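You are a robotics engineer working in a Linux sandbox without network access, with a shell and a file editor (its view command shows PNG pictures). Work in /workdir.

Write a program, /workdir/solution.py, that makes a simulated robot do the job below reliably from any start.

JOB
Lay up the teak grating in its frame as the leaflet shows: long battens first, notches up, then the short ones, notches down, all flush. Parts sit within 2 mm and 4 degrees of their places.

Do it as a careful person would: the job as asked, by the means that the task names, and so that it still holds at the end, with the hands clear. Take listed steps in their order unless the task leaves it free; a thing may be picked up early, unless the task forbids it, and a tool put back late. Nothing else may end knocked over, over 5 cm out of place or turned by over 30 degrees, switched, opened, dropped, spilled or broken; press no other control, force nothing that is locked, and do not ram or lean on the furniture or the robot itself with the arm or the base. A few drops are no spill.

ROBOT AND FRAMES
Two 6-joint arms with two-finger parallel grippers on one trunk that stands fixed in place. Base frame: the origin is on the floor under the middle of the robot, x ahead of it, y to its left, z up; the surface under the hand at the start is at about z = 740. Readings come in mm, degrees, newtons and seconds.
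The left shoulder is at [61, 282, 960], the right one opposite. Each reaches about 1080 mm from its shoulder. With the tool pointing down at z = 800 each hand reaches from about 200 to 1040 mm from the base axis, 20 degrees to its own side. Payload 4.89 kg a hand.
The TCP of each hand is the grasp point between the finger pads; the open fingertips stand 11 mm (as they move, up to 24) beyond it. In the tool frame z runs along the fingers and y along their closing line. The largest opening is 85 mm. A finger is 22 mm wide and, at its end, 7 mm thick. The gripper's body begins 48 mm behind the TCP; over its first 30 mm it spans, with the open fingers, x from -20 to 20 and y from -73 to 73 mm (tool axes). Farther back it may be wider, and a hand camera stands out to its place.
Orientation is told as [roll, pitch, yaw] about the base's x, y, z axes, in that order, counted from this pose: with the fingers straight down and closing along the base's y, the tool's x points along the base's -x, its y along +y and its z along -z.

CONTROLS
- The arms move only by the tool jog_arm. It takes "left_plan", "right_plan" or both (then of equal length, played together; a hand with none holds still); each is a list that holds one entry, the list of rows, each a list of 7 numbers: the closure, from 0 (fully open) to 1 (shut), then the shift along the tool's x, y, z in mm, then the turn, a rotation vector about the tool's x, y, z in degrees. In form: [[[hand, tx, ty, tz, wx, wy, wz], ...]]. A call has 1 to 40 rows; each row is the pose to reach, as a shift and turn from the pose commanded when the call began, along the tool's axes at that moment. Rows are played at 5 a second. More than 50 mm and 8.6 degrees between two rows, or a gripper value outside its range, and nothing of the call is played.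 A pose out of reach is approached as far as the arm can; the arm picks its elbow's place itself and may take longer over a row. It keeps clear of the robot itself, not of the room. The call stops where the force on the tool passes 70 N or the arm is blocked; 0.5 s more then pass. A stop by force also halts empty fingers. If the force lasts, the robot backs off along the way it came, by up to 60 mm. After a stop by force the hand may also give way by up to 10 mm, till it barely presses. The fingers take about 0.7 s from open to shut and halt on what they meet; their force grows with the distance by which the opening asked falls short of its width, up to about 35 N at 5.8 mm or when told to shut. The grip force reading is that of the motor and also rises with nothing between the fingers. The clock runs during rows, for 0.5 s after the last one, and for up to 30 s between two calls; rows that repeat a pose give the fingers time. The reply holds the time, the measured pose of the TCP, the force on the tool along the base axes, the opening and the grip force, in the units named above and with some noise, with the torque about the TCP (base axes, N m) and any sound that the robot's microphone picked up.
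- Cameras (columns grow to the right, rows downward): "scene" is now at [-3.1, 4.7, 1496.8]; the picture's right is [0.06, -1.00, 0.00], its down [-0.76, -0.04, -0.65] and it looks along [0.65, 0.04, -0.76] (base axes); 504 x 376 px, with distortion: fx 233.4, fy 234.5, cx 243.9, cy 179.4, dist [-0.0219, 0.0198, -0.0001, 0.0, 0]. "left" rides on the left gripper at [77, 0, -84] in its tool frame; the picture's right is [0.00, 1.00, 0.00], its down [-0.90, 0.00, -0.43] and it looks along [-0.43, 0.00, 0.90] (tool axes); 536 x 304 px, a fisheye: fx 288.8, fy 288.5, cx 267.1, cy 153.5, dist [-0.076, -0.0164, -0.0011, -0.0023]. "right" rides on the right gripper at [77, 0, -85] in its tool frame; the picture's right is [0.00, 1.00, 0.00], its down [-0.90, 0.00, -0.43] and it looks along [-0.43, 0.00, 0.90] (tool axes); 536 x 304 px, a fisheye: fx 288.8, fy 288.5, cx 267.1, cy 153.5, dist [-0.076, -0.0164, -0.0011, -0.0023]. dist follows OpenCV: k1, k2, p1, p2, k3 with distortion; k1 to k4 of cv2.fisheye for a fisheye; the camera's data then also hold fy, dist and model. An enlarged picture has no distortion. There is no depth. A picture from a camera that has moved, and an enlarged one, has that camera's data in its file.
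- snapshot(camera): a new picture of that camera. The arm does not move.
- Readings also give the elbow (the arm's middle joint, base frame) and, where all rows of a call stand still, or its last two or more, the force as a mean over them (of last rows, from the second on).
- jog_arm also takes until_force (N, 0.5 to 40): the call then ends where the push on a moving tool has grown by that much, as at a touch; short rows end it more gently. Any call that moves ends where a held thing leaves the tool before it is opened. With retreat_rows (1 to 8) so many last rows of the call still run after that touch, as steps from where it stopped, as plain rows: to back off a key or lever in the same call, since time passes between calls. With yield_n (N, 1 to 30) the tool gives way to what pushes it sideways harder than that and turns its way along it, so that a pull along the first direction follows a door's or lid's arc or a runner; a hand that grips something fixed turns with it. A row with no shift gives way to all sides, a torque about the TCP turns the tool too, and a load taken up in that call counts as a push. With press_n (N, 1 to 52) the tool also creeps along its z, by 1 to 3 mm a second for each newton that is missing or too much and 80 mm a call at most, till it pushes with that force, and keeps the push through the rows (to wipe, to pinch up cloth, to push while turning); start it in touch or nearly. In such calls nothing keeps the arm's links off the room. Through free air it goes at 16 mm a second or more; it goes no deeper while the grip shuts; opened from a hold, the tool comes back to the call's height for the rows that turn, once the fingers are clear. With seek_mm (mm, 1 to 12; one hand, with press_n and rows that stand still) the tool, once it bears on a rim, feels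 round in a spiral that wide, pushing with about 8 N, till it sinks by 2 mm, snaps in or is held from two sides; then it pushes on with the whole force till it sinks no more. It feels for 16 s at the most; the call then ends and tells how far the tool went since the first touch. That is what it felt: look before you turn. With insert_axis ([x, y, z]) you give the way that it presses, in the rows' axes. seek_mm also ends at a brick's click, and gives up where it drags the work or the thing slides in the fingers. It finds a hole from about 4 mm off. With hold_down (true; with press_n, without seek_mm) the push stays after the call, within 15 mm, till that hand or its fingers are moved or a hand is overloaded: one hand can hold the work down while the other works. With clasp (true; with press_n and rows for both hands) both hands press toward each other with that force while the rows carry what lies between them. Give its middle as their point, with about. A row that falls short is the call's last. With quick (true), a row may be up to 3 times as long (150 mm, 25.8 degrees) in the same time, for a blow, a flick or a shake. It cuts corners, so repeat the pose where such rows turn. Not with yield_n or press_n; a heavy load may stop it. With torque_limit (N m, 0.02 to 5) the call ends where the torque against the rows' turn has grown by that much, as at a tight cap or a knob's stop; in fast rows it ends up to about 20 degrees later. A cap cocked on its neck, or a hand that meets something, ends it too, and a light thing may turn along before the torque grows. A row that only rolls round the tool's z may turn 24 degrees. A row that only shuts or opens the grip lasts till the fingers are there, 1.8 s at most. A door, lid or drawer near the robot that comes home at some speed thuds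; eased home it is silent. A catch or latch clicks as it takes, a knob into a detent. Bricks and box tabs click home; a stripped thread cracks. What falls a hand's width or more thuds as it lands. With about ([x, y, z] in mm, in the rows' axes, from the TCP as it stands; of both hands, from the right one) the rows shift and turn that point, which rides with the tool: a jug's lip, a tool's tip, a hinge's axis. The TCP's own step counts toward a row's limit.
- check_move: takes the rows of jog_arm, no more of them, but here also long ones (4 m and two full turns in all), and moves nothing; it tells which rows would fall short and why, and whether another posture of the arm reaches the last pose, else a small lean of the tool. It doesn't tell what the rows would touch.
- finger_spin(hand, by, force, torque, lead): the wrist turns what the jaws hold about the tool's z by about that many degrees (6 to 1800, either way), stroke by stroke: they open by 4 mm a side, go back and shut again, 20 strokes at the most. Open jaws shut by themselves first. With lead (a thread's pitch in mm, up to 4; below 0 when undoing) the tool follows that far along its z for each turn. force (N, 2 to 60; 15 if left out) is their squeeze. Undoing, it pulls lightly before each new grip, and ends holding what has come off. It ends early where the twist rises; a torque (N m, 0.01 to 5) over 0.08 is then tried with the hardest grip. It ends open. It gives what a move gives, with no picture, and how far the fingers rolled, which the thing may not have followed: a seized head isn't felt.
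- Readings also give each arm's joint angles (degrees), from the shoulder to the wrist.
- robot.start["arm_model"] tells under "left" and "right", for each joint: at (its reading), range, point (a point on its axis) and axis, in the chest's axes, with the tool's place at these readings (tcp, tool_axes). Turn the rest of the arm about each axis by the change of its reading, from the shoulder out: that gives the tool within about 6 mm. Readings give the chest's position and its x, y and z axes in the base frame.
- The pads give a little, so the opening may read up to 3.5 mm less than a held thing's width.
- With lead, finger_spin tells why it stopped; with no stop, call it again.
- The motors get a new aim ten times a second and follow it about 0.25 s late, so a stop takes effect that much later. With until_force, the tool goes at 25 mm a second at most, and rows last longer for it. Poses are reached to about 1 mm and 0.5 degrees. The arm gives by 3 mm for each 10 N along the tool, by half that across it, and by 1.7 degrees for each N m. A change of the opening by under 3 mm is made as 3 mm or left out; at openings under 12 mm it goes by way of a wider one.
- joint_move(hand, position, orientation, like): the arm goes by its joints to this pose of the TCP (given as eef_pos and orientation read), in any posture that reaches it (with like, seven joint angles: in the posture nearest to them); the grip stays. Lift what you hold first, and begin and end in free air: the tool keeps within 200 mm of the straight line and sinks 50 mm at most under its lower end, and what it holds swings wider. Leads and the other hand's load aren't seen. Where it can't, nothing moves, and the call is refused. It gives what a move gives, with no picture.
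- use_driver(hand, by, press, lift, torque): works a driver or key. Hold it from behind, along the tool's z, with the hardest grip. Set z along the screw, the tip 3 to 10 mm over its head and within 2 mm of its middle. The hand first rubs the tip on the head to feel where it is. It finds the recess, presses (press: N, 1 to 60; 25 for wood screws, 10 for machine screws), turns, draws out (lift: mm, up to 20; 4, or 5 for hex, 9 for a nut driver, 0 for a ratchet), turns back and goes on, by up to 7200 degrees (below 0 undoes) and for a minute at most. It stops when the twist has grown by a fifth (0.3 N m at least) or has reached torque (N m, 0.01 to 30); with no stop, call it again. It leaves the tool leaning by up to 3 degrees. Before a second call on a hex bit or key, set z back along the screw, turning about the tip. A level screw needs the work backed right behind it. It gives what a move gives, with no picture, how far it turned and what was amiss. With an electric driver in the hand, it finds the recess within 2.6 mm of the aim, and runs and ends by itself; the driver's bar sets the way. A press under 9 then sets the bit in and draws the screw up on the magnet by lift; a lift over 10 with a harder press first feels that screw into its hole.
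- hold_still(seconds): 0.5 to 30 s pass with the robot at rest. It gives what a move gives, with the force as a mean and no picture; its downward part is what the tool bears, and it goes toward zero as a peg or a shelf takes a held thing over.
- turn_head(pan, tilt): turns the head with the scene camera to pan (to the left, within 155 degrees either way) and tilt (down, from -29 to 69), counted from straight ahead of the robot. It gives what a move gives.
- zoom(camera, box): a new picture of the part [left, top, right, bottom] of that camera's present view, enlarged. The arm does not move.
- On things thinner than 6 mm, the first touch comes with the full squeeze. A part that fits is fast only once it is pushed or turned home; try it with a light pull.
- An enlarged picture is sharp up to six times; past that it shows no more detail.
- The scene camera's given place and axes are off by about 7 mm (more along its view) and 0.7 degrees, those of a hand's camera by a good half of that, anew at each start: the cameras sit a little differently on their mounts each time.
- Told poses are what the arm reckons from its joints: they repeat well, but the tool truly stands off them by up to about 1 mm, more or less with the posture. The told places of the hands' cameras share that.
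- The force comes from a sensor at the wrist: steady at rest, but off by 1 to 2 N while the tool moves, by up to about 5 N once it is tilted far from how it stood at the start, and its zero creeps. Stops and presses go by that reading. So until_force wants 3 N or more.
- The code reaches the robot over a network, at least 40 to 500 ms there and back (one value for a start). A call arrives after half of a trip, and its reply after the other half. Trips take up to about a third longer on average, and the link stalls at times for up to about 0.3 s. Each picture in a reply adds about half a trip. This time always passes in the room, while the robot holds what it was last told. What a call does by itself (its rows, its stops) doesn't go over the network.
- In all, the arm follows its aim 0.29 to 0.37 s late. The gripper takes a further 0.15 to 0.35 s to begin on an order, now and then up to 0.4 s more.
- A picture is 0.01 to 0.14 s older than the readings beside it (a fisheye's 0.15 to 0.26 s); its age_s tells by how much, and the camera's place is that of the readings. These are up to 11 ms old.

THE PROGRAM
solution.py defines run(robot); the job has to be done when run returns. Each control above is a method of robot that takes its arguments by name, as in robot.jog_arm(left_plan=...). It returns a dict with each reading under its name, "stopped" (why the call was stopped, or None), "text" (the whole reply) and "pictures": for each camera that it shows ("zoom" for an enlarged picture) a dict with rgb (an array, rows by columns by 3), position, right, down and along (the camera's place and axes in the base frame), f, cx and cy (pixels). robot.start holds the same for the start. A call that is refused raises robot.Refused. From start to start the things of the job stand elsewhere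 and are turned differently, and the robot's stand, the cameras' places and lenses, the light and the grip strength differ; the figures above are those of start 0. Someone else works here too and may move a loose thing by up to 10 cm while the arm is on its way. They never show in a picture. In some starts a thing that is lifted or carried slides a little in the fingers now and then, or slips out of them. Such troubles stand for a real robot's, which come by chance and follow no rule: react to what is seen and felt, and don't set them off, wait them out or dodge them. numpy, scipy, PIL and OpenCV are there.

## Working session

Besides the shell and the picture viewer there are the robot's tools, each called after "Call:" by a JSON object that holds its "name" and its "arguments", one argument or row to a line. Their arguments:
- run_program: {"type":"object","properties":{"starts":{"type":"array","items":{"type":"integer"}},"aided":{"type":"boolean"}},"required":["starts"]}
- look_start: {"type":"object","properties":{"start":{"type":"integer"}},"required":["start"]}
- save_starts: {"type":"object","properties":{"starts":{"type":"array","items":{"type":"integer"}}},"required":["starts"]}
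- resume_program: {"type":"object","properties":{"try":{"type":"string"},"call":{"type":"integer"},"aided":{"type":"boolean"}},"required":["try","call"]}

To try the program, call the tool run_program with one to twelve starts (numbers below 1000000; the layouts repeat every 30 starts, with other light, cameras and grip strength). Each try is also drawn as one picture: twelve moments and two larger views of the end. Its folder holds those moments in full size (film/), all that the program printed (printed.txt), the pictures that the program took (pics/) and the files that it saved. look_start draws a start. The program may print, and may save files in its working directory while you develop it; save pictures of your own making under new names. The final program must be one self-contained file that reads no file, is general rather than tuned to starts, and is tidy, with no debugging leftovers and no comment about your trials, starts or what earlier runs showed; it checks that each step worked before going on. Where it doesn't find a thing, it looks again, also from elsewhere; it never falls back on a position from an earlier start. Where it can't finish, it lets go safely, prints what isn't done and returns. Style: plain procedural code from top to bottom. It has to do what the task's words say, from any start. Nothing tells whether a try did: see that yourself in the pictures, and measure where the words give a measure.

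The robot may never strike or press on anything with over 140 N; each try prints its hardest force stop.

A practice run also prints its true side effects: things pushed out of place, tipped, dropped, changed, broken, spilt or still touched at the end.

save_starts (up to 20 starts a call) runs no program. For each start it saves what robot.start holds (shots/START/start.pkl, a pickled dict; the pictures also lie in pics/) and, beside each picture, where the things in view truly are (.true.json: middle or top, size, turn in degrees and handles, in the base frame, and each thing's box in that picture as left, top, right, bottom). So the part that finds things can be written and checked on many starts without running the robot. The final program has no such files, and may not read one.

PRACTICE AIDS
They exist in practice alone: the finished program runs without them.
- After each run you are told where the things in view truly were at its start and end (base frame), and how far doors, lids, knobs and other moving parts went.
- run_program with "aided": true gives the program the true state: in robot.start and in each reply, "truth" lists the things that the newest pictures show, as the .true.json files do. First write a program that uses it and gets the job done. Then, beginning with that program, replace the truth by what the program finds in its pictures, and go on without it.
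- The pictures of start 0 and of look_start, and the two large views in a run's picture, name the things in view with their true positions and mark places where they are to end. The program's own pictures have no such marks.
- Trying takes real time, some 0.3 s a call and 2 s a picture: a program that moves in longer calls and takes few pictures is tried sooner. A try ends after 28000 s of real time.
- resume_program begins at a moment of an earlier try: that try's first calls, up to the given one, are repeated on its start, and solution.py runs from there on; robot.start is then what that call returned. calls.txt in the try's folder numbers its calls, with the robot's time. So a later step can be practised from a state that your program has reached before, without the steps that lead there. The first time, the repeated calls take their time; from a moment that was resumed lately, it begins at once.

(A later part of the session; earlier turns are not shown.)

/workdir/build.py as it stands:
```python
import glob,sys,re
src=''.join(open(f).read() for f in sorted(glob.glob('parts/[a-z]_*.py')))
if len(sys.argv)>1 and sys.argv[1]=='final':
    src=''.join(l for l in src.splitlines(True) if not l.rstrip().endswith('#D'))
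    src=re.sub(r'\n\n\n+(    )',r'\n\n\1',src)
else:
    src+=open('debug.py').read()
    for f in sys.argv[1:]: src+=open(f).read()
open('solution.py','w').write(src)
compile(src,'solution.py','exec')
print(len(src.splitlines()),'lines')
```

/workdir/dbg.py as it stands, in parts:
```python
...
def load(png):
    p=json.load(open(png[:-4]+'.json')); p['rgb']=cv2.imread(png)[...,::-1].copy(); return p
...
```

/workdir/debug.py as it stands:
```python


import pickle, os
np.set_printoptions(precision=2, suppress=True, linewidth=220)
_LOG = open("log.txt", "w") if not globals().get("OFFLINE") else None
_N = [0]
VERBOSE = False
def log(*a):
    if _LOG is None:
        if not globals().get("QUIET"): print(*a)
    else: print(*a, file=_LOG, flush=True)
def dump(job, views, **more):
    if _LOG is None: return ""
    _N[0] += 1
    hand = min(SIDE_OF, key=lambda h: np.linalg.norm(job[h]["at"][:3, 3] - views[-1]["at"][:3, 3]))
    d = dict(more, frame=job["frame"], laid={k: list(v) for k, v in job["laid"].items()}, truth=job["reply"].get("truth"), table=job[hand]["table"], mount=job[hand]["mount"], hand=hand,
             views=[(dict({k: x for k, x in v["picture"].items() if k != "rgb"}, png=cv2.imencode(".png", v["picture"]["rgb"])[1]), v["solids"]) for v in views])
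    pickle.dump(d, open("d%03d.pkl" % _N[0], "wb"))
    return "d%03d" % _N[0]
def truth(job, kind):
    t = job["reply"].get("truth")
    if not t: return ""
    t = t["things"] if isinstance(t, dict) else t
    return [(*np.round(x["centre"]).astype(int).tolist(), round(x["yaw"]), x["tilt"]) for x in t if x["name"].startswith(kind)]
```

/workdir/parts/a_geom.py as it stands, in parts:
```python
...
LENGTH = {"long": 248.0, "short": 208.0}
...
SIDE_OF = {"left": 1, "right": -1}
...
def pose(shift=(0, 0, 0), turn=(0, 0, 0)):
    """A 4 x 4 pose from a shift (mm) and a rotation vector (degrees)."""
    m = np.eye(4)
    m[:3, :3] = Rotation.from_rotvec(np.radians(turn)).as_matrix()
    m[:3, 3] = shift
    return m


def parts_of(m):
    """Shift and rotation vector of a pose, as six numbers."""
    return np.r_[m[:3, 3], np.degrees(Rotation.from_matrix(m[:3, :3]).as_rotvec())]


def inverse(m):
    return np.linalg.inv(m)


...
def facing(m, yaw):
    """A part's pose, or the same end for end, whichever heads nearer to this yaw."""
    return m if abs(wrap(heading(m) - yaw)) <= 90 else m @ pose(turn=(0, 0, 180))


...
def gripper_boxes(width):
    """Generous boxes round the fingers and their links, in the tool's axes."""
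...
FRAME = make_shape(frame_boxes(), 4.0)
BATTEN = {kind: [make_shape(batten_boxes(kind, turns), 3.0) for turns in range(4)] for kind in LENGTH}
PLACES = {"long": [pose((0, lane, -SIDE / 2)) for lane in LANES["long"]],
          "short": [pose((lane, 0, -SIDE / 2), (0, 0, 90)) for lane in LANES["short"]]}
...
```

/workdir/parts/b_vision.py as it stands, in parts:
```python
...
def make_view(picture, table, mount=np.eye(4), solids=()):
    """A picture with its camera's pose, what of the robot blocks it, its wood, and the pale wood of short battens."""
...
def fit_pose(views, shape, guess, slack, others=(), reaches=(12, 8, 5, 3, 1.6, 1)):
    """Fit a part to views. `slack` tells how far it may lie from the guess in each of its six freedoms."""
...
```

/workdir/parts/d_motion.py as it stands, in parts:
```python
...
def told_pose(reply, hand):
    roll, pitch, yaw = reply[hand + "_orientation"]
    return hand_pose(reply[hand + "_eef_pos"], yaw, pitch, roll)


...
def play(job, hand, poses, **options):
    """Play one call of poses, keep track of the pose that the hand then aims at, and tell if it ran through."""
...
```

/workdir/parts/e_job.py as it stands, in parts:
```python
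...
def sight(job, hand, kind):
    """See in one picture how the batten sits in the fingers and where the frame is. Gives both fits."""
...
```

View /workdir/view/m.png

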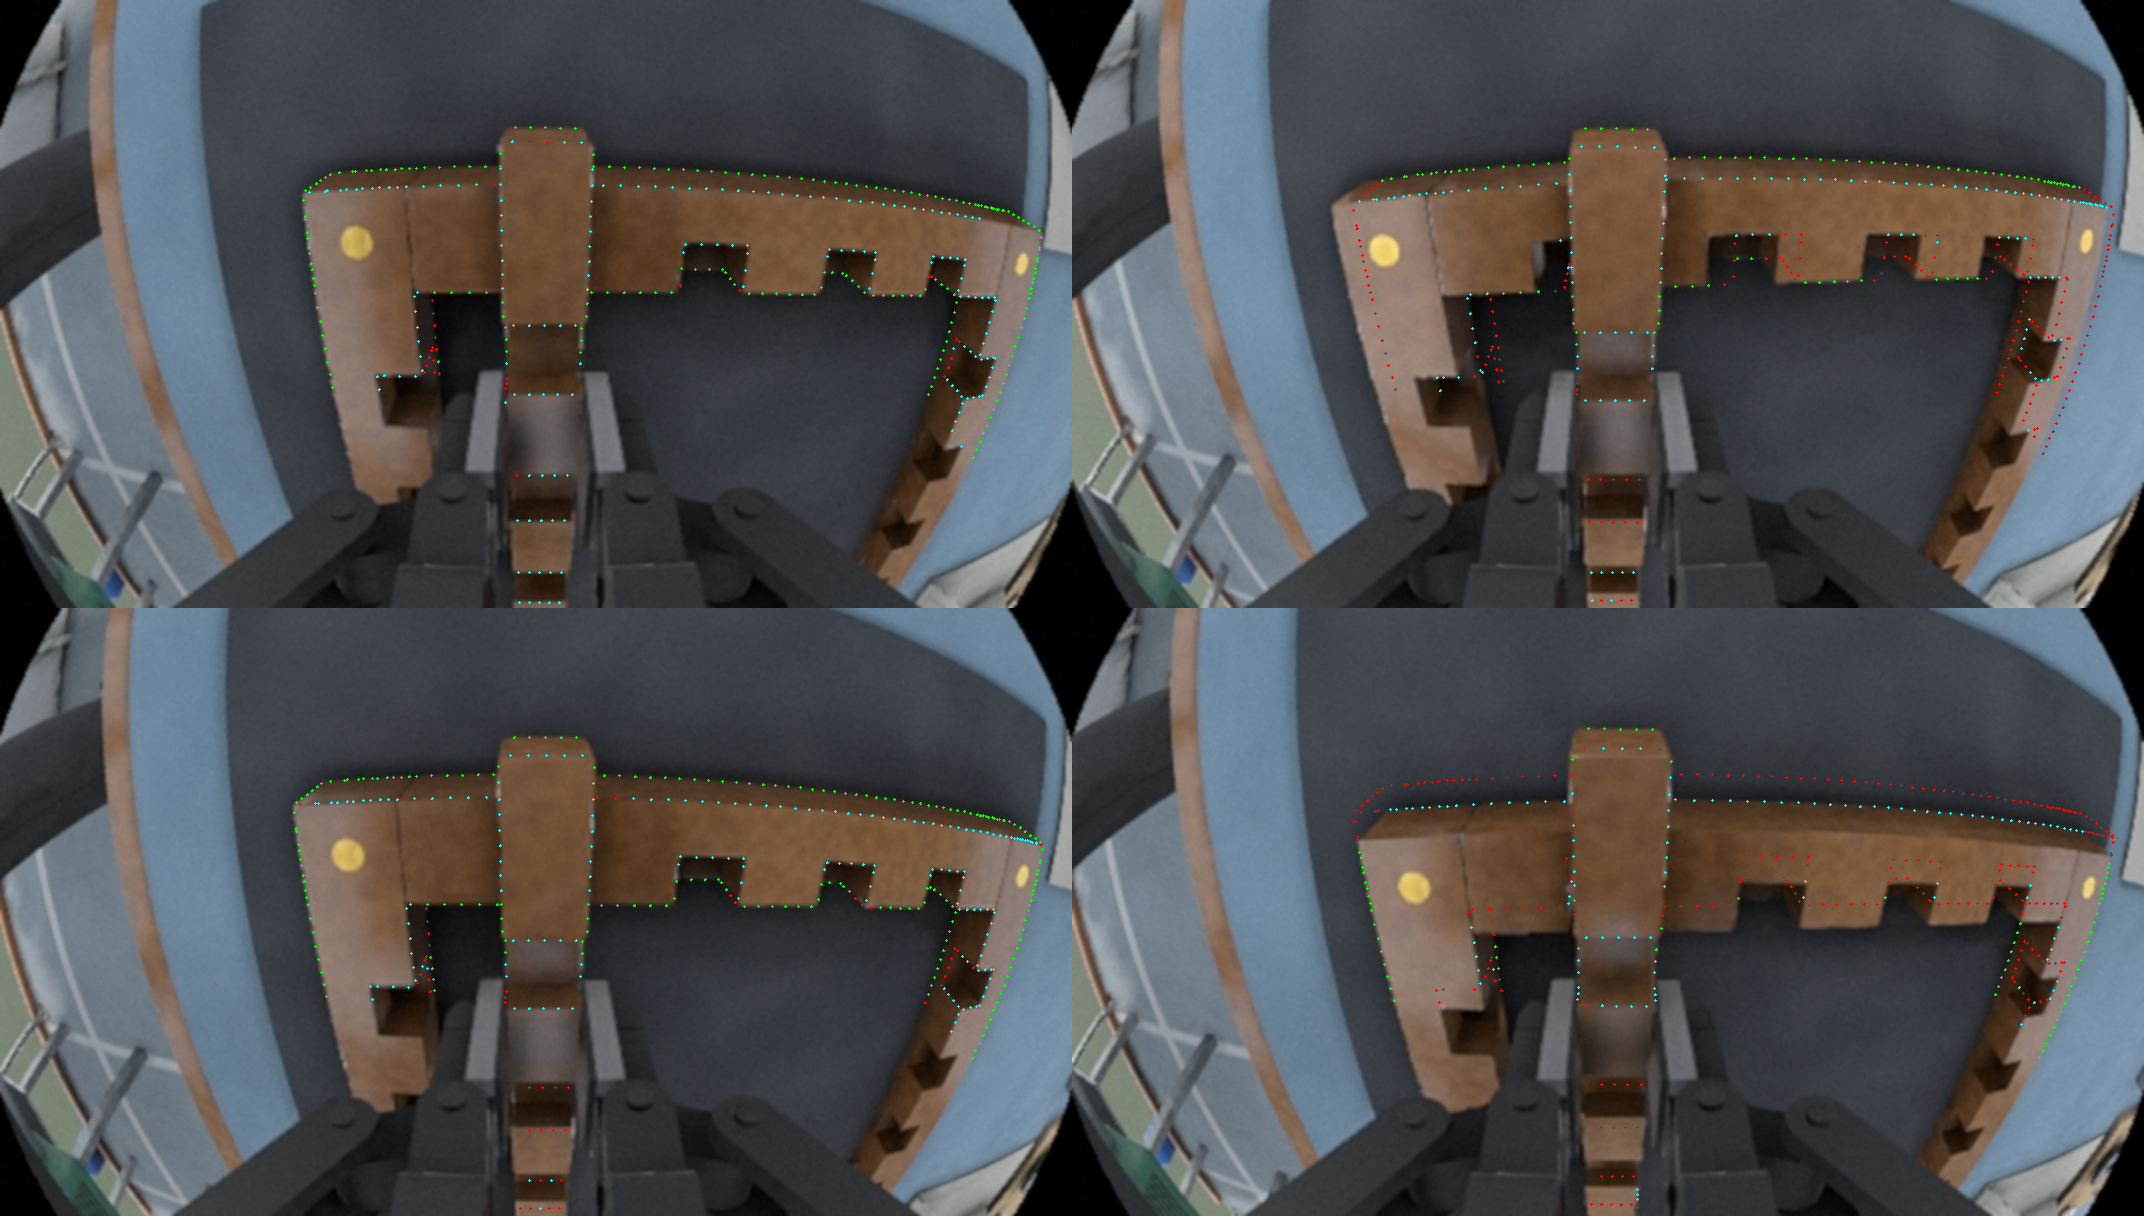

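```bash
cd /workdir && for r in runs/01*; do echo $r $(grep -c "  far " $r/log.txt) $(grep -c wiggle $r/log.txt); done; grep -h -B5 -A1 wiggle runs/010*/log.txt runs/011*/log.txt runs/012_start{65,76,83}/log.txt | cut -c1-150 | head -60; ls runs/009_start12; grep -h "in hand" runs/01[12]*/log.txt | awk '{print}' | cut -c1-130 | head -70
```

```text
runs/010_start61 39 76
runs/011_start62 9 2
runs/012_start65 9 0
runs/012_start67 11 8
runs/012_start76 9 2
runs/012_start83 10 2
   !! left 237 [592.   59.4 800.8] [ -0.22   0.84 -12.34  -0.12   0.61  -0.15] 16.1 
  near   [-0.05  1.04 23.2   0.11  0.84  0.15] F [-5.7 -1.7 28.4] T [-0.15  0.08 -0.02] 16.1
   !! left 240 [591.9  59.6 800.1] [ -0.29   0.74 -13.13  -0.32  -0.13  -0.15] 16.1 
  near   [ 0.17  1.01 23.77  0.32 -0.36  0.15] F [-4.7  0.6 27.4] T [-0.02  0.17  0.  ] 16.1
  press  [ 0.56 -0.27 23.77  0.12 -0.36  0.05] F [0.4 3.3 8.2] T [0.04 0.11 0.01] 16.1
  wiggle [ 0.57 -0.24 23.67 -0.08 -0.36  0.05] F [-1.1 -0.2 13.3] T [-0.05  0.06  0.  ] 16.1
  wiggle [ 0.43 -0.17 23.56 -0.18 -0.26  0.05] F [ 1.2 -0.4 12.9] T [-0.05 -0.18 -0.03] 16.1
  in hand [-1.34  0.07  0.5   0.04  2.17 -0.18] 0.59 0.49 frame [ 0.19  0.58  0.18 -0.08  0.05  0.01] 0.94 d013
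--
   !! left 263 [592.4  59.3 798.7] [  0.1    0.88 -12.67  -0.02   0.27   0.15] 16.1 
  near   [-0.72  0.74 23.88  0.02  0.5  -0.14] F [-3.7 -1.3 26.6] T [-0.12  0.06 -0.02] 16.1
   !! left 267 [592.2  59.1 797.2] [ -0.34   0.68 -12.64  -0.23   0.13  -0.05] 16.1 
  near   [-0.34  0.82 23.01  0.22 -0.1   0.06] F [-3.2  0.8 28.3] T [-0.07 -0.04 -0.09] 16.1
  press  [-0.34 -0.14 23.3   0.02 -0.1   0.25] F [-1.   3.3  7.8] T [-0.   -0.06  0.03] 16.1
  wiggle [-0.34 -0.18 23.2  -0.08 -0.1   0.15] F [-2.4 -1.4 15.5] T [-0.08 -0.05  0.01] 16.1
  wiggle [-0.14 -0.36 23.2   0.02 -0.1  -0.15] F [-2.1 -0.7 12.9] T [-0.1  -0.04  0.11] 16.1
  in hand [-0.33 -0.11  1.61  0.01  1.29  0.22] 0.71 0.65 frame [ 0.18 -0.33 -0.01 -0.02  0.04  0.01] 0.91 d014
--
   !! left 289 [592.1  58.6 795.7] [ -0.73   0.61 -12.8   -0.38   0.26  -0.06] 16.1 
  near   [-0.17  0.81 24.05  0.38  0.49  0.09] F [-3.7 -2.  28.5] T [-0.18  0.   -0.02] 16.1
   !! left 293 [592.2  58.7 795.3] [ -0.92   0.71 -13.88  -0.08   0.02  -0.06] 16.1 
  near   [-0.09  0.82 24.38  0.08 -0.21  0.07] F [-1.5  0.7 29.2] T [-0.13  0.07 -0.01] 16.1
  press  [-0.6  -0.38 24.48 -0.22 -0.21  0.05] F [0.5 3.3 7.8] T [ 0.01 -0.08 -0.03] 16.1
  wiggle [-0.6  -0.28 24.48  0.08 -0.21  0.07] F [-1.1 -1.2 15.1] T [-0.07 -0.24 -0.01] 16.1
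  wiggle [ 0.03 -0.13 23.97 -0.02  0.09 -0.24] F [-0.1 -0.9 13.1] T [-0.08 -0.11  0.13] 16.1
  in hand [-0.47  0.2   0.78 -0.    1.33  0.07] 0.78 0.70 frame [ 0.05  0.17 -0.06 -0.01  0.04 -0.01] 0.91 d015
--
   !! left 315 [591.7  59.6 794.4] [  0.1    0.15 -13.81  -0.09   1.    -0.15] 16.1 
  near   [-1.53  0.34 24.21  0.07  1.23  0.15] F [-7.6 -4.7 31.9] T [-0.23  0.26  0.01] 16.1
   !! left 319 [591.7  59.6 794. ] [ -0.21   0.15 -14.88   0.14  -0.04   0.15] 16.1 
  near   [-1.21 -0.03 25.37 -0.12 -0.27 -0.17] F [-9.3 -3.8 32.5] T [-0.34  0.26 -0.01] 16.1
  press  [-1.27 -0.34 25.88 -0.12 -0.47 -0.27] F [-0.9  2.2  6.9] T [-0.13  0.16 -0.05] 16.1
  wiggle [-0.83 -0.27 25.37  0.08 -0.17 -0.15] F [-4.6  0.5 11.9] T [-0.14  0.1  -0.  ] 16.1
  wiggle [ 0.51 -0.12 25.26 -0.12  0.13  0.03] F [ 0.2  1.5 11. ] T [-0.14  0.15 -0.02] 16.1
   !! left 335 [551.7 -21.5 794.1] [ -2.99   0.35 -34.04   0.24   0.07   0.05] 16.1 stopped in row 5 (left hand): the force on the tool changed by as 
--
   !! left 365 [592.4  57.6 801.8] [ -0.05   0.84 -12.96  -0.31   0.51   0.31] 16.1 
  near   [-0.01  0.62 23.93  0.3   0.74 -0.31] F [-8.2 -1.6 27.4] T [-0.24  0.1  -0.01] 16.1
   !! left 368 [592.4  57.2 799.7] [ -0.72   0.84 -12.34  -0.4   -0.43   0.01] 16.1 
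  near   [ 0.88  0.97 23.29  0.4  -0.66 -0.01] F [-5.   2.1 27.7] T [-0.17  0.09 -0.11] 16.1
  press  [ 1.28 -0.33 23.49  0.1  -0.66  0.09] F [-1.9  3.7  9. ] T [-0.02 -0.04 -0.01] 16.1
  wiggle [ 1.25 -0.37 23.38  0.   -0.56  0.09] F [ 0.9  2.5 12.5] T [-0.07 -0.21 -0.02] 16.1
  wiggle [ 0.27 -0.44 22.25 -0.2   0.24  0.09] F [ 0.6 -1.2 12.9] T [-0.13 -0.17 -0.  ] 16.1
  in hand [-1.1   0.05  0.52  0.01  2.03 -0.13] 0.63 0.53 frame [ 0.18  0.07 -0.03 -0.01 -0.03 -0.03] 0.89 d018
--
   !! left 391 [591.9  57.5 798. ] [ -0.06   0.43 -11.68  -0.21   0.55   0.01] 16.1 
  near   [-0.43  0.49 22.61  0.2   0.78 -0.  ] F [-4.4 -1.7 27.9] T [-0.21  0.    0.  ] 16.1
   !! left 395 [592.   57.6 797.6] [ -0.23   0.53 -12.76  -0.21  -0.09  -0.09] 16.1 
  near   [-0.18  0.69 23.35  0.21 -0.32  0.1 ] F [-4.2 -1.9 27.6] T [-0.18  0.06  0.01] 16.1
  press  [-0.28  0.56 23.45  0.11 -0.32  0.09] F [0.9 3.  7.4] T [-0.06  0.    0.01] 16.1
  wiggle [-0.18  0.43 23.45  0.31 -0.32  0.1 ] F [-2.5  4.3 14.1] T [-0.09 -0.02  0.01] 16.1
  wiggle [-0.17 -0.32 23.04 -0.09 -0.02 -0.21] F [-2.5  3.9 12.3] T [-0.02 -0.16  0.07] 16.1
  in hand [-0.73 -0.08 -1.06  0.01  3.07  0.21] 0.66 0.56 frame [-0.07 -0.12 -0.22 -0.06  0.03 -0.  ] 0.92 d019
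--
   !! left 417 [591.8  58.  796.7] [ -0.49   0.11 -12.59   0.23   0.45   0.1 ] 16.1 
  near   [-0.64 -0.07 23.62 -0.22  0.68 -0.12] F [-5.  -2.6 26.9] T [-0.23 -0.03  0.01] 16.1
   !! left 421 [591.9  57.9 795.2] [ -0.82   0.21 -12.55  -0.16  -0.29   0.2 ] 16.1 
  near   [-0.21  0.07 23.37  0.17 -0.52 -0.18] F [-3.9 -0.5 29.8] T [-0.16  0.01 -0.03] 16.1
  press  [-0.32 -0.16 23.47  0.07 -0.52 -0.09] F [1.  4.  8.8] T [-0.02  0.   -0.01] 16.1
  wiggle [-0.34 -0.02 23.27 -0.13 -0.42  0.09] F [-0.3  0.8 13.8] T [-0.1  -0.19 -0.13] 16.1
calls.txt
film
film.png
pics
printed.txt
solution.py
  in hand [-0.89  0.2   0.08  0.02  0.35 -0.1 ] 0.92 0.93 frame [-0.8   0.75 -0.03  0.13  0.11  0.16] 0.95 d005
  in hand [-0.11  0.01 -0.04 -0.04  1.01 -0.07] 0.94 0.85 frame [-0.15  1.03 -0.3   0.    0.16  0.14] 0.9 d009
  in hand [-0.63  0.1  -0.24  0.02 -0.18  0.12] 0.87 0.88 frame [-0.02  0.39 -0.16 -0.04 -0.11  0.01] 0.97 d015
  in hand [-0.61  0.05  0.61  0.01 -0.1  -0.22] 0.92 0.93 frame [-0.63  0.64 -0.08 -0.22 -0.03 -0.02] 0.78 d019
  in hand [ 0.25 -0.54 -0.18  0.02  0.77  0.2 ] 0.93 1.00 frame [-0.68  0.67 -0.19 -0.01  0.09  0.17] 0.88 d025
  in hand [ 0.31 -0.54  0.26  0.02  0.44  0.13] 0.90 0.80 frame [ 0.2  -0.05 -0.32 -0.03  0.17 -0.07] 0.9 d027
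  in hand [ 0.45 -0.46 -0.56  0.05 -0.51  0.19] 0.93 0.70 frame [-0.61  0.83 -0.4  -0.    0.21  0.1 ] 0.95 d033
  in hand [-0.85 -0.67  0.28  0.02  0.27  0.05] 0.99 1.00 frame [ 0.43 -0.14 -0.38 -0.07  0.43 -0.01] 0.9 d035
  in hand [-1.02  0.24  0.58 -0.01  0.31 -0.12] 0.95 1.00 frame [-1.58  0.56  0.65 -0.08  0.21  0.14] 0.8 d040
  in hand [ 0.26  0.55 -0.2  -0.   -0.3   0.13] 0.99 0.96 frame [ 0.33  0.91  0.08  0.04 -0.07  0.01] 0.92 d003
  in hand [ 0.03 -0.04 -1.53  0.    0.11 -0.29] 0.96 0.93 frame [-0.21  0.32  0.35 -0.13 -0.23 -0.03] 0.94 d005
  in hand [ 0.64  0.14 -1.11  0.01 -0.18 -0.13] 0.93 0.89 frame [-0.27  0.3  -0.17 -0.2  -0.08  0.04] 0.9 d007
  in hand [-0.82  0.07  0.44 -0.03 -0.34 -0.29] 0.96 0.96 frame [-0.03 -0.07 -0.24 -0.02  0.01  0.11] 0.89 d009
  in hand [-0.19  0.42  0.28 -0.01  0.15  0.09] 0.95 1.00 frame [-0.23  1.73 -0.16 -0.08 -0.1   0.09] 0.89 d013
  in hand [-0.72  0.16  0.24 -0.01 -0.08 -0.01] 0.98 1.00 frame [ 0.69  0.22 -0.4  -0.13 -0.08 -0.06] 0.93 d015
  in hand [-0.68  0.36  0.29 -0.02  0.12 -0.06] 0.92 1.00 frame [ 0.38  0.28 -0.49 -0.11 -0.14  0.02] 0.87 d017
  in hand [-1.18  0.14  0.42 -0.01  0.21 -0.04] 1.00 1.00 frame [-0.98 -0.28  1.15 -0.29  0.09  0.13] 0.67 d019
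  in hand [-0.12  0.56  0.3  -0.02  0.44 -0.08] 0.89 1.00 frame [-0.16  0.17  0.52  0.    0.08 -0.04] 0.84 d021
  in hand [-0.13  0.26 -1.81 -0.02  1.81 -0.25] 0.92 0.93 frame [-0.14  0.74 -0.09 -0.04  0.07  0.06] 0.93 d003
  in hand [-0.29 -0.18 -0.47 -0.03  1.85  0.17] 0.79 0.68 frame [-3.21  0.77 -0.85 -0.1   0.09  2.93] 0.51 d004
  in hand [-0.26 -0.4  -0.64 -0.02  1.87  0.13] 0.76 0.62 frame [ 0.53 -1.63 -0.28 -0.08  0.06  0.06] 0.92 d005
  in hand [-1.65 -0.19 -0.02 -0.02  1.25 -0.35] 0.65 0.46 frame [ 1.18 -1.06  0.01 -0.03  0.    1.16] 0.36 d006
  in hand [-0.16  0.23 -0.74 -0.04  0.17 -0.31] 0.98 1.00 frame [-0.36  0.5  -0.29 -0.06  0.03 -0.01] 0.95 d009
  in hand [ 0.59  0.33 -0.6  -0.06 -0.05 -0.26] 0.99 1.00 frame [-0.16 -0.19 -0.47 -0.02  0.19  0.25] 0.93 d011
  in hand [-0.14  0.01  0.2  -0.03  0.28 -0.34] 0.92 0.91 frame [ 0.12  0.5  -0.1  -0.31  0.14  0.03] 0.92 d013
  in hand [-0.68  0.02 -2.18  0.    2.65 -0.14] 0.93 0.95 frame [ 0.42 -0.14 -0.28 -0.3   0.04 -0.01] 0.87 d015
  in hand [-0.66  0.21  0.45 -0.    0.52  0.12] 0.97 1.00 frame [-0.75 -0.2   0.03 -0.05  0.03 -0.04] 0.87 d019
  in hand [ 0.59 -0.1   0.16  0.    0.16  0.12] 0.95 1.00 frame [-0.88 -0.35  0.24 -0.    0.12  0.07] 0.89 d023
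  in hand [-0.28 -0.   -0.02 -0.    0.02  0.05] 0.97 1.00 frame [-0.02 -0.17  0.22  0.04  0.24  0.06] 0.89 d025
  in hand [-0.61 -0.07  0.34  0.    0.5   0.09] 0.94 1.00 frame [-0.28 -0.43 -0.1  -0.05  0.31  0.08] 0.91 d029
  in hand [-0.64  0.27  0.14 -0.01  0.24  0.05] 0.97 1.00 frame [-0.82  0.36  0.59 -0.03 -0.03 -0.1 ] 0.88 d031
  in hand [ 0.26  0.3   0.18 -0.03 -0.41  0.05] 0.94 0.85 frame [ 0.27  0.79  0.24  0.06 -0.16  0.06] 0.95 d003
  in hand [ 0.31  0.26 -0.67 -0.01  0.17  0.05] 0.98 0.92 frame [ 0.44  0.47 -0.21 -0.15 -0.14  0.04] 0.93 d005
  in hand [-0.09 -0.11  0.38 -0.   -0.03 -0.06] 0.92 0.81 frame [ 0.33  0.94  0.11 -0.21 -0.26  0.03] 0.91 d009
  in hand [-0.3  -0.04 -0.16  0.03 -0.19 -0.06] 0.95 0.85 frame [-0.03  0.42 -0.13 -0.2  -0.16 -0.01] 0.9 d011
  in hand [-0.4   0.01  0.25 -0.    0.22 -0.2 ] 0.93 1.00 frame [-1.35  0.45 -0.36 -0.12  0.2  -0.22] 0.92 d015
  in hand [-0.06 -0.27  0.07  0.01 -0.15 -0.21] 0.93 1.00 frame [ 0.23  0.16 -0.46 -0.13  0.14  0.  ] 0.92 d017
  in hand [ 0.3  -0.1   0.2   0.   -0.08 -0.14] 0.93 1.00 frame [ 0.29  0.29 -0.15 -0.05  0.23  0.03] 0.9 d019
  in hand [ 0.91 -0.19 -0.05  0.   -0.12 -0.15] 0.98 1.00 frame [ 0.38  0.49 -0.69 -0.17  0.02 -0.06] 0.87 d021
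  in hand [ 0.63 -0.01 -0.   -0.   -0.06 -0.19] 0.86 1.00 frame [-0.33 -0.69  1.14  0.03  0.39 -0.11] 0.8 d023
  in hand [-0.88  0.25 -2.43 -0.03  2.41 -0.32] 0.99 0.97 frame [ 1.02  1.06  0.07  0.12 -0.01  0.01] 0.95 d003
  in hand [ 1.95 -0.14 -1.98 -0.04 -0.32 -0.42] 0.85 0.67 frame [ 0.68  1.29  0.01 -0.06 -0.07  0.01] 0.93 d007
  in hand [-1.94  0.06 -0.84  0.    3.31 -0.03] 1.00 1.00 frame [ 0.43  0.23 -0.04 -0.08 -0.1   0.04] 0.94 d008
  in hand [ 0.05  0.15 -0.19 -0.01 -0.29 -0.23] 0.94 0.86 frame [-0.55  0.43 -0.37 -0.22 -0.01 -0.06] 0.93 d010
  in hand [-0.21  0.32 -0.38  0.01 -0.37 -0.32] 0.95 0.89 frame [ 0.2  -0.16 -0.3  -0.14  0.03  0.06] 0.9 d012
  in hand [-0.03  0.69 -0.26 -0.02  0.1  -0.02] 0.97 1.00 frame [ 0.    0.9  -0.4  -0.09 -0.06  0.05] 0.94 d016
  in hand [-0.62  0.49 -0.36 -0.01 -0.26 -0.08] 0.97 1.00 frame [ 0.22 -0.18 -0.4  -0.08 -0.05 -0.02] 0.91 d018
  in hand [ 0.87  0.59 -0.34 -0.02  0.11 -0.07] 0.94 1.00 frame [ 0.66  0.17 -0.31  0.03  0.24 -0.  ] 0.89 d020
  in hand [-0.25  0.27  0.22 -0.01  0.5  -0.04] 0.95 1.00 frame [ 0.64  1.02 -0.43 -0.05  0.19  0.07] 0.91 d024
  in hand [-0.45  0.24  0.26 -0.01  0.31 -0.27] 0.90 1.00 frame [-0.38 -0.28 -0.25  0.29 -0.17 -0.1 ] 0.84 d028
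```

```bash
cd /workdir && grep -h -B5 -A3 wiggle runs/011*/log.txt runs/012_start{76,83}/log.txt | cut -c1-150; grep -B5 -A3 wiggle runs/012_start67/log.txt | tail -22 | cut -c1-150; grep -n "" runs/012_start67/calls.txt | sed -n 48,80p | cut -c1-150
```

```text
      fit [614.32  15.   773.38] [ -0.17  -0.07 -11.14] turns 0 edges 0.96 cross 0.96
  in hand [ 0.25 -0.54 -0.18  0.02  0.77  0.2 ] 0.93 1.00 frame [-0.68  0.67 -0.19 -0.01  0.09  0.17] 0.88 d025
  far    [-1.19  0.1  15.69 -0.07  2.76 -0.04] F [-0.5  0.2  0.1] T [-0.03 -0.09  0.02] 15.9
  near   [ 0.32 -0.09 10.95 -0.07  0.66  0.06] F [-1.1  0.4  1.4] T [-0.04 -0.09  0.03] 15.9
  press  [ 0.15  0.14  2.55 -0.07  0.66 -0.04] F [-0.2  0.  -0.1] T [-0.   -0.05  0.01] 15.9
  wiggle [ 0.32  0.15  0.38  0.22 -0.24  0.06] F [-3.4 -0.8 13.3] T [-0.17 -0.07  0.  ] 15.9
  pressed [0.2 0. ] 0.0
short right 569 inspect [ 724.03 -280.27  747.7 ] 2.3 offset 40 d026
      fit [ 724.72 -279.46  747.82] [-1.4  -0.    2.24] turns 0 edges 0.99 cross 1.00
--
      fit [ 726.62 -384.6   747.23] [-1.33 -0.04  5.62] turns 0 edges 0.98 cross 0.90
  in hand [-0.85 -0.67  0.28  0.02  0.27  0.05] 0.99 1.00 frame [ 0.43 -0.14 -0.38 -0.07  0.43 -0.01] 0.9 d035
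  far    [-0.58 -0.04 16.71 -0.01  2.5  -0.13] F [-0.4  0.1 -0.1] T [-0.01 -0.07  0.04] 15.9
  near   [ 0.22  0.55 11.49  0.19  0.3   0.09] F [-0.2  0.9  0.1] T [-0.09 -0.01  0.02] 15.9
  press  [ 0.08  0.59  8.46 -0.01  0.2  -0.01] F [-1.8 -0.8  7.5] T [-0.12 -0.01  0.01] 15.9
  wiggle [-0.12  0.46  0.76  0.09  0.2   0.09] F [-2.2  2.6 13.3] T [-0.15  0.17  0.03] 15.9
  pressed [0. 0.] 0.0
short right 780 inspect [ 705.2  -518.32  746.16] 60.4 offset 40 d036
      fit [ 706.06 -515.    747.31] [ 0.26 -0.05 60.35] turns 0 edges 0.96 cross 0.75
--
      fit [ 532.95 -272.44  748.24] [-0.16 -0.16  1.94] turns 0 edges 0.99 cross 0.96
  in hand [ 0.91 -0.19 -0.05  0.   -0.12 -0.15] 0.98 1.00 frame [ 0.38  0.49 -0.69 -0.17  0.02 -0.06] 0.87 d021
  far    [-0.94 -0.11 16.09  0.28  2.52  0.06] F [0.2 2.1 0.3] T [-0.1  -0.01  0.15] 15.9
  near   [ 0.32  0.04 10.96 -0.01  0.42  0.17] F [0.3 1.6 0.6] T [-0.04  0.13  0.02] 15.9
  press  [ 0.73  0.04  1.41 -0.01  0.22  0.17] F [1.8 2.3 9.4] T [0.06 0.15 0.02] 15.9
  wiggle [ 0.72 -0.15  1.45 -0.11  0.02 -0.03] F [ 0.2  3.9 12.9] T [-0.04  0.02  0.19] 15.9
  wiggle [ 0.56 -0.15  1.42 -0.11 -0.08 -0.03] F [ 3.   4.  12.9] T [-0.01  0.1   0.12] 15.9
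  pressed [-0.3 -0.2] 0.0
short right 458 inspect [ 532.36 -393.11  745.65] 47.5 offset 40 d022
      fit [ 534.77 -390.42  748.34] [-0.24 -0.04 47.25] turns 0 edges 0.97 cross 0.79
--
  in hand [ 1.95 -0.14 -1.98 -0.04 -0.32 -0.42] 0.85 0.67 frame [ 0.68  1.29  0.01 -0.06 -0.07  0.01] 0.93 d007
  far    [-0.62 -0.72 16.11  0.01  2.15 -0.26] F [-0.3 -0.  -1. ] T [ 0.03 -0.02 -0.01] 16.0
  near   [ 0.58 -0.12 12.84 -0.08  0.34 -0.06] F [0.6 1.3 2.4] T [-0.05  0.17 -0.05] 16.0
  near   [ 0.65 -0.21 10.86  0.22  0.05 -0.06] F [0.8 0.5 2.1] T [-0.04  0.1  -0.01] 16.0
  press  [ 0.65 -0.4   9.27  0.23 -0.05 -0.06] F [-2.6  1.5  9.9] T [ 0.03  0.12 -0.01] 16.0
  wiggle [ 0.76 -0.46  9.28 -0.47 -0.26 -0.06] F [-1.  -0.2 13.3] T [0.04 0.08 0.  ] 16.0
  wiggle [ 0.76 -0.31  8.98 -0.07 -0.26 -0.06] F [ 1.8 -0.4 13.1] T [-0.07 -0.01 -0.06] 16.0
  in hand [-1.94  0.06 -0.84  0.    3.31 -0.03] 1.00 1.00 frame [ 0.43  0.23 -0.04 -0.08 -0.1   0.04] 0.94 d008
  far    [-2.74 -0.59 15.92  0.05  2.28 -0.24] F [-0.8 -0.9 -0.2] T [-0.03 -0.05 -0.19] 16.0
  near   [-0.69  0.42 12.33  0.17  0.28 -0.03] F [ 1.5 -2.   0.6] T [-0.1   0.09 -0.06] 16.0
      fit [ 720.45 -325.1   747.92] [ 0.58 -0.35 -2.28] turns 0 edges 0.99 cross 0.85
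--
      fit [ 685.1  -442.78  748.19] [  0.6   -0.17 -15.43] turns 0 edges 0.99 cross 0.96
  in hand [-0.28 -0.   -0.02 -0.    0.02  0.05] 0.97 1.00 frame [-0.02 -0.17  0.22  0.04  0.24  0.06] 0.89 d025
  far    [-0.53 -0.56 16.12 -0.14  2.76  0.04] F [-0.4 -0.6 -0.3] T [ 0.08 -0.07  0.01] 16.1
  near   [ 0.27 -0.17 11.05 -0.24  0.36 -0.06] F [ 0.6 -0.3 -0.5] T [0.09 0.08 0.01] 16.1
  press  [ 0.27  0.02  6.89 -0.25  0.16 -0.06] F [-3.3 -0.8  9.1] T [-0.03 -0.03  0.05] 16.1
  wiggle [ 0.01  0.22  0.26  0.25  0.06 -0.06] F [-3.3 -1.8 13.6] T [0.02 0.31 0.02] 16.1
  pressed [-0.2 -0.1] 0.0
short right 624 inspect [ 720.22 -326.99  747.23] 0.3 offset 80 d026
      fit [ 720.67 -326.31  748.88] [-2.13 -0.36  0.22] turns 0 edges 0.97 cross 0.88
--
      fit [ 720.23 -326.4   748.04] [ 0.32 -0.26 -0.19] turns 0 edges 1.00 cross 0.96
  in hand [-0.64  0.27  0.14 -0.01  0.24  0.05] 0.97 1.00 frame [-0.82  0.36  0.59 -0.03 -0.03 -0.1 ] 0.88 d031
  far    [-1.34  0.06 15.81  0.03  2.71  0.  ] F [-0.  -0.6 -1. ] T [ 0.02 -0.03 -0.04] 16.1
  near   [-0.35  0.22 11.5  -0.07  0.51  0.  ] F [ 0.8 -0.5 -1.1] T [0.01 0.12 0.03] 16.1
  press  [-0.34 -0.07  6.61 -0.08  0.21  0.  ] F [-2.4 -0.8  9.9] T [-0.    0.1   0.03] 16.1
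  wiggle [ 0.04 -0.1   6.54 -0.08  0.01  0.  ] F [-4.2 -0.9 13.2] T [-0.04  0.05  0.03] 16.1
  wiggle [-0.16  0.17 -0.46 -0.18  0.31  0.  ] F [-3.9 -3.3 13.3] T [-0.03  0.05  0.03] 16.1
  pressed [0.1 0.3] 0.0
      peak 0.55 [714.62 -92.95 753.7 ] 94
      peak 0.38 [708.45 -88.81 753.7 ] 84
48:48 87.8 s jog_arm
49:49 88.0 s snapshot
50:50 94.2 s jog_arm
51:51 94.4 s snapshot
52:52 96.4 s jog_arm
53:53 96.6 s snapshot
54:54 98.7 s jog_arm
55:55 100.7 s jog_arm
56:56 102.7 s jog_arm
57:57 104.5 s jog_arm
58:58 107.8 s jog_arm
59:59 109.5 s jog_arm
60:60 109.7 s snapshot
61:61 115.5 s jog_arm
62:62 119.3 s jog_arm
63:63 123.1 s jog_arm
64:64 125.7 s jog_arm
65:65 129.0 s jog_arm
66:66 132.2 s jog_arm
67:67 133.8 s jog_arm
68:68 135.1 s jog_arm
69:69 136.7 s jog_arm
70:70 136.9 s snapshot
71:71 138.3 s jog_arm
72:72 141.6 s jog_arm
73:73 144.8 s jog_arm
74:74 145.0 s snapshot
75:75 148.4 s jog_arm
76:76 149.5 s jog_arm
77:77 152.7 s jog_arm
78:78 154.4 s jog_arm
79:79 154.6 s snapshot
80:80 160.4 s jog_arm
```

```bash
cd /workdir && cat > solution.py <<'EOF'
def run(robot):
    r = robot.snapshot(camera="left")
    print(robot.start["left_eef_pos"], robot.start["left_orientation"])
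    t = r["truth"]
    for x in (t["things"] if isinstance(t, dict) else t):
        print({k: v for k, v in x.items() if k != "box"})
EOF
```

```text
(no output)
```

Call:
{"name": "resume_program", "arguments": {
  "try": "012_start67",
  "call": 59,
  "aided": true
}}

```text
start 67: the program ran to its end; ended at 110 s after 1 calls; force stops 0; side effects: grating long1 is still touched; picture: runs/013_start67/film.png
truly, at the start (base frame, mm): grating frame middle [705.0, -50.0, 754.0], turned -90.0 degrees; long batten middle [580.0, 293.0, 748.0], turned -71.0 degrees; long batten middle [686.0, 292.0, 748.0], turned -91.0 degrees; long batten middle [737.0, 337.0, 748.0], turned -94.0 degrees; long batten middle [812.0, 370.0, 748.0], turned -86.0 degrees; short batten middle [764.0, -273.0, 748.0], turned -2.0 degrees; short batten middle [719.0, -325.0, 748.0], turned -2.0 degrees; short batten middle [714.0, -366.0, 748.0], turned 3.0 degrees; short batten middle [684.0, -442.0, 748.0], turned -15.0 degrees; short batten middle [728.0, -512.0, 748.0], turned 178.0 degrees; leaflet middle [971.0, 250.0, 873.0], turned 90.0 degrees; leaflet middle [992.0, -391.0, 873.0], turned -92.0 degrees
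truly, at the end (base frame, mm): grating frame middle [721.0, -86.0, 754.0], turned -90.0 degrees; long batten middle [580.0, 293.0, 748.0], turned -71.0 degrees; long batten middle [660.0, -58.0, 778.0], turned -90.0 degrees; long batten middle [737.0, 337.0, 748.0], turned -94.0 degrees; long batten middle [812.0, 370.0, 748.0], turned -86.0 degrees; short batten middle [764.0, -273.0, 748.0], turned -2.0 degrees; short batten middle [719.0, -325.0, 748.0], turned -2.0 degrees; short batten middle [714.0, -366.0, 748.0], turned 3.0 degrees; short batten middle [684.0, -442.0, 748.0], turned -15.0 degrees; short batten middle [728.0, -512.0, 748.0], turned 178.0 degrees; leaflet middle [971.0, 250.0, 873.0], turned 90.0 degrees; winch pawl middle [1095.0, 16.0, 750.0], turned -90.0 degrees; leaflet middle [992.0, -391.0, 873.0], turned -92.0 degrees
[659.6, 0.9, 799.0] [0.0, 0.2, -90.2]
{'name': 'grating frame', 'centre': [721.0, -86.0, 754.0], 'size': [276.0, 236.0, 22.0], 'yaw': -90.0, 'tilt': 0, 'foot_top_z': [743.0, 765.0]}
{'name': 'long batten', 'centre': [580.0, 293.0, 748.0], 'size': [248.0, 16.0, 16.0], 'yaw': -71.0, 'tilt': 0, 'foot_top_z': [740.0, 756.0]}
{'name': 'long batten', 'centre': [660.0, -58.0, 778.0], 'size': [248.0, 16.0, 16.0], 'yaw': -90.0, 'tilt': 2, 'foot_top_z': [765.0, 791.0]}
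{'name': 'long batten', 'centre': [737.0, 337.0, 748.0], 'size': [248.0, 16.0, 16.0], 'yaw': -94.0, 'tilt': 0, 'foot_top_z': [740.0, 756.0]}
{'name': 'long batten', 'centre': [812.0, 370.0, 748.0], 'size': [248.0, 16.0, 16.0], 'yaw': -86.0, 'tilt': 0, 'foot_top_z': [740.0, 756.0]}
{'name': 'short batten', 'centre': [764.0, -273.0, 748.0], 'size': [208.0, 16.0, 16.0], 'yaw': -2.0, 'tilt': 0, 'foot_top_z': [740.0, 756.0]}
{'name': 'short batten', 'centre': [719.0, -325.0, 748.0], 'size': [208.0, 16.0, 16.0], 'yaw': -2.0, 'tilt': 0, 'foot_top_z': [740.0, 756.0]}
{'name': 'short batten', 'centre': [714.0, -366.0, 748.0], 'size': [208.0, 16.0, 16.0], 'yaw': 3.0, 'tilt': 0, 'foot_top_z': [740.0, 756.0]}
{'name': 'short batten', 'centre': [684.0, -442.0, 748.0], 'size': [208.0, 16.0, 16.0], 'yaw': -15.0, 'tilt': 0, 'foot_top_z': [740.0, 756.0]}
{'name': 'short batten', 'centre': [728.0, -512.0, 748.0], 'size': [208.0, 16.0, 16.0], 'yaw': 178.0, 'tilt': 0, 'foot_top_z': [740.0, 756.0]}
{'name': 'leaflet', 'centre': [971.0, 250.0, 873.0], 'size': [420.0, 193.0, 265.0], 'yaw': 90.0, 'tilt': 0, 'foot_top_z': [740.0, 1005.0]}
{'name': 'winch pawl', 'centre': [1095.0, 16.0, 750.0], 'size': [18.0, 9.0, 20.0], 'yaw': -90.0, 'tilt': 0, 'foot_top_z': [740.0, 760.0]}
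{'name': 'leaflet', 'centre': [992.0, -391.0, 873.0], 'size': [420.0, 193.0, 265.0], 'yaw': -92.0, 'tilt': 0, 'foot_top_z': [740.0, 1005.0]}
```

```bash
cd /workdir && cat > solution.py <<'EOF'
def run(robot):
    r = robot.snapshot(camera="left")
    robot.zoom(camera="left", box=[200, 40, 340, 140])
    robot.zoom(camera="scene", box=[200, 110, 320, 200])
    print(robot.start["left_eef_pos"], robot.start["left_orientation"], robot.start["left_wrist_force"], robot.start["left_wrist_torque"])
    t = r["truth"]
    for x in (t["things"] if isinstance(t, dict) else t):
        if x["centre"][1] < 0 and x["centre"][1] > -200:
            print({k: v for k, v in x.items() if k != "box"})
EOF
```

```text
(no output)
```

Call:
{"name": "resume_program", "arguments": {
  "try": "012_start67",
  "call": 61,
  "aided": true
}}

```text
start 67: the program ran to its end; ended at 116 s after 3 calls; force stops 0; side effects: grating long1 is still touched; picture: runs/014_start67/film.png
truly, at the start (base frame, mm): grating frame middle [705.0, -50.0, 754.0], turned -90.0 degrees; long batten middle [580.0, 293.0, 748.0], turned -71.0 degrees; long batten middle [686.0, 292.0, 748.0], turned -91.0 degrees; long batten middle [737.0, 337.0, 748.0], turned -94.0 degrees; long batten middle [812.0, 370.0, 748.0], turned -86.0 degrees; short batten middle [764.0, -273.0, 748.0], turned -2.0 degrees; short batten middle [719.0, -325.0, 748.0], turned -2.0 degrees; short batten middle [714.0, -366.0, 748.0], turned 3.0 degrees; short batten middle [684.0, -442.0, 748.0], turned -15.0 degrees; short batten middle [728.0, -512.0, 748.0], turned 178.0 degrees; leaflet middle [971.0, 250.0, 873.0], turned 90.0 degrees; leaflet middle [992.0, -391.0, 873.0], turned -92.0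 degrees
truly, at the end (base frame, mm): grating frame middle [716.0, -82.0, 754.0], turned -87.0 degrees; long batten middle [580.0, 293.0, 748.0], turned -71.0 degrees; long batten middle [661.0, -85.0, 772.0], turned -90.0 degrees; long batten middle [737.0, 337.0, 748.0], turned -94.0 degrees; long batten middle [812.0, 370.0, 748.0], turned -86.0 degrees; short batten middle [764.0, -273.0, 748.0], turned -2.0 degrees; short batten middle [719.0, -325.0, 748.0], turned -2.0 degrees; short batten middle [714.0, -366.0, 748.0], turned 3.0 degrees; short batten middle [684.0, -442.0, 748.0], turned -15.0 degrees; short batten middle [728.0, -512.0, 748.0], turned 178.0 degrees; leaflet middle [971.0, 250.0, 873.0], turned 90.0 degrees; winch pawl middle [1095.0, 16.0, 750.0], turned -90.0 degrees; leaflet middle [992.0, -391.0, 873.0], turned -92.0 degrees; winch pawl middle [1095.0, -116.0, 750.0], turned 90.0 degrees
[660.4, -26.3, 793.1] [0.0, 0.8, -90.0] [-0.5, -0.1, -0.6] [0.02, -0.03, -0.02]
{'name': 'grating frame', 'centre': [716.0, -82.0, 754.0], 'size': [276.0, 236.0, 22.0], 'yaw': -87.0, 'tilt': 0, 'foot_top_z': [743.0, 765.0]}
{'name': 'long batten', 'centre': [661.0, -85.0, 772.0], 'size': [248.0, 16.0, 16.0], 'yaw': -90.0, 'tilt': 3, 'foot_top_z': [757.0, 786.0]}
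```

Call:
{"name": "resume_program", "arguments": {
  "try": "012_start67",
  "call": 63,
  "aided": true
}}

```text
start 67: the program ran to its end; ended at 124 s after 3 calls; force stops 0; side effects: grating long1 is still touched; picture: runs/015_start67/film.png
truly, at the start (base frame, mm): grating frame middle [705.0, -50.0, 754.0], turned -90.0 degrees; long batten middle [580.0, 293.0, 748.0], turned -71.0 degrees; long batten middle [686.0, 292.0, 748.0], turned -91.0 degrees; long batten middle [737.0, 337.0, 748.0], turned -94.0 degrees; long batten middle [812.0, 370.0, 748.0], turned -86.0 degrees; short batten middle [764.0, -273.0, 748.0], turned -2.0 degrees; short batten middle [719.0, -325.0, 748.0], turned -2.0 degrees; short batten middle [714.0, -366.0, 748.0], turned 3.0 degrees; short batten middle [684.0, -442.0, 748.0], turned -15.0 degrees; short batten middle [728.0, -512.0, 748.0], turned 178.0 degrees; leaflet middle [971.0, 250.0, 873.0], turned 90.0 degrees; leaflet middle [992.0, -391.0, 873.0], turned -92.0 degrees
truly, at the end (base frame, mm): grating frame middle [716.0, -82.0, 754.0], turned -87.0 degrees; long batten middle [580.0, 293.0, 748.0], turned -71.0 degrees; long batten middle [662.0, -85.0, 767.0], turned -90.0 degrees; long batten middle [737.0, 337.0, 748.0], turned -94.0 degrees; long batten middle [812.0, 370.0, 748.0], turned -86.0 degrees; short batten middle [764.0, -273.0, 748.0], turned -2.0 degrees; short batten middle [719.0, -325.0, 748.0], turned -2.0 degrees; short batten middle [714.0, -366.0, 748.0], turned 3.0 degrees; short batten middle [684.0, -442.0, 748.0], turned -15.0 degrees; short batten middle [728.0, -512.0, 748.0], turned 178.0 degrees; leaflet middle [971.0, 250.0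, 873.0], turned 90.0 degrees; winch pawl middle [1095.0, 16.0, 750.0], turned -90.0 degrees; winch pawl middle [1095.0, -116.0, 750.0], turned 90.0 degrees; leaflet middle [992.0, -391.0, 873.0], turned -92.0 degrees
[660.7, -26.0, 788.3] [-0.1, -1.9, -89.9] [-2.3, 2.5, 7.9] [0.21, 0.04, 0.02]
{'name': 'grating frame', 'centre': [716.0, -82.0, 754.0], 'size': [276.0, 236.0, 22.0], 'yaw': -87.0, 'tilt': 0, 'foot_top_z': [743.0, 765.0]}
{'name': 'long batten', 'centre': [662.0, -85.0, 767.0], 'size': [248.0, 16.0, 16.0], 'yaw': -90.0, 'tilt': 3, 'foot_top_z': [753.0, 782.0]}
```

```bash
cd /workdir && python - <<'EOF'
import pickle,numpy as np
d=pickle.load(open('runs/012_start67/d003.pkl','rb'))
open('exp3.py','w').write(f'''
def run(robot):
    top=764.6
    job = {{"robot": robot, "reply": robot.start, "frame": np.array({d['frame'].tolist()}), "laid": {{"long": [], "short": []}}, "loose": [], "tried": [], "vacated": []}}
    hand="left"; kind="long"
    for h in SIDE_OF:
        at = told_pose(robot.start, h)
        job[h] = {{"aim": at, "at": at, "opening": 0.0, "mount": np.array({d['mount'].tolist()}), "top": top, "table": np.array({d['table'].tolist()},np.float32)}}
    arm=job[hand]
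    arm["hold"]=inverse(arm["at"])@np.array({d['at'].tolist()})
    batten, frame = sight(job, hand, kind)
    arm["hold"]=inverse(arm["at"]) @ batten["at"]
    goal=facing(frame["at"] @ PLACES[kind][0], -90)
    def tool(near, far, along=0.0, across=0.0):
        tilt = np.degrees((near - far) / LENGTH[kind])
        return goal @ pose((along, across, (near + far) / 2), (0, tilt, 0)) @ inverse(arm["hold"])
    sway=1
    sweep = [tool(21, 13 - 2 * share, -1, 2 * sway * np.sin(2 * np.pi * share)) for share in np.linspace(0, 1, 19)]
    rows=[tool(25, 19, -1)] * 3 + [tool(22, 16, -1)] + sweep + [tool(21, 11, -1)]
    for a,b in ((0,3),(3,5),(5,10),(10,18),(18,24)):
        play(job,hand,rows[a:b])
        r=robot.snapshot(camera="left"); t=r["truth"]
        v=[make_view(r["pictures"]["left"],arm["table"],arm["mount"],[(gripper_boxes(16),arm["at"])])]
        f=fit_pose(v, FRAME, job["frame"], (3, 3, 1, 0.3, 0.3, 1),[(BATTEN[kind][0]["boxes"], arm["at"]@arm["hold"])], (12,8,5, 3, 1.6, 1))
        print(a,b,parts_of(inverse(goal)@arm["at"]@arm["hold"]),job["reply"]["left_wrist_force"],parts_of(f["at"]),f["edges"])
        for x in (t["things"] if isinstance(t, dict) else t):
            if x["centre"][1] < 0 and x["centre"][1] > -200 and x["centre"][0]<900:
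                print("    ",x["name"],x["centre"],x["yaw"],x["tilt"],x["foot_top_z"])
''')
EOF
python build.py exp3.py
```

```text
1118 lines
```

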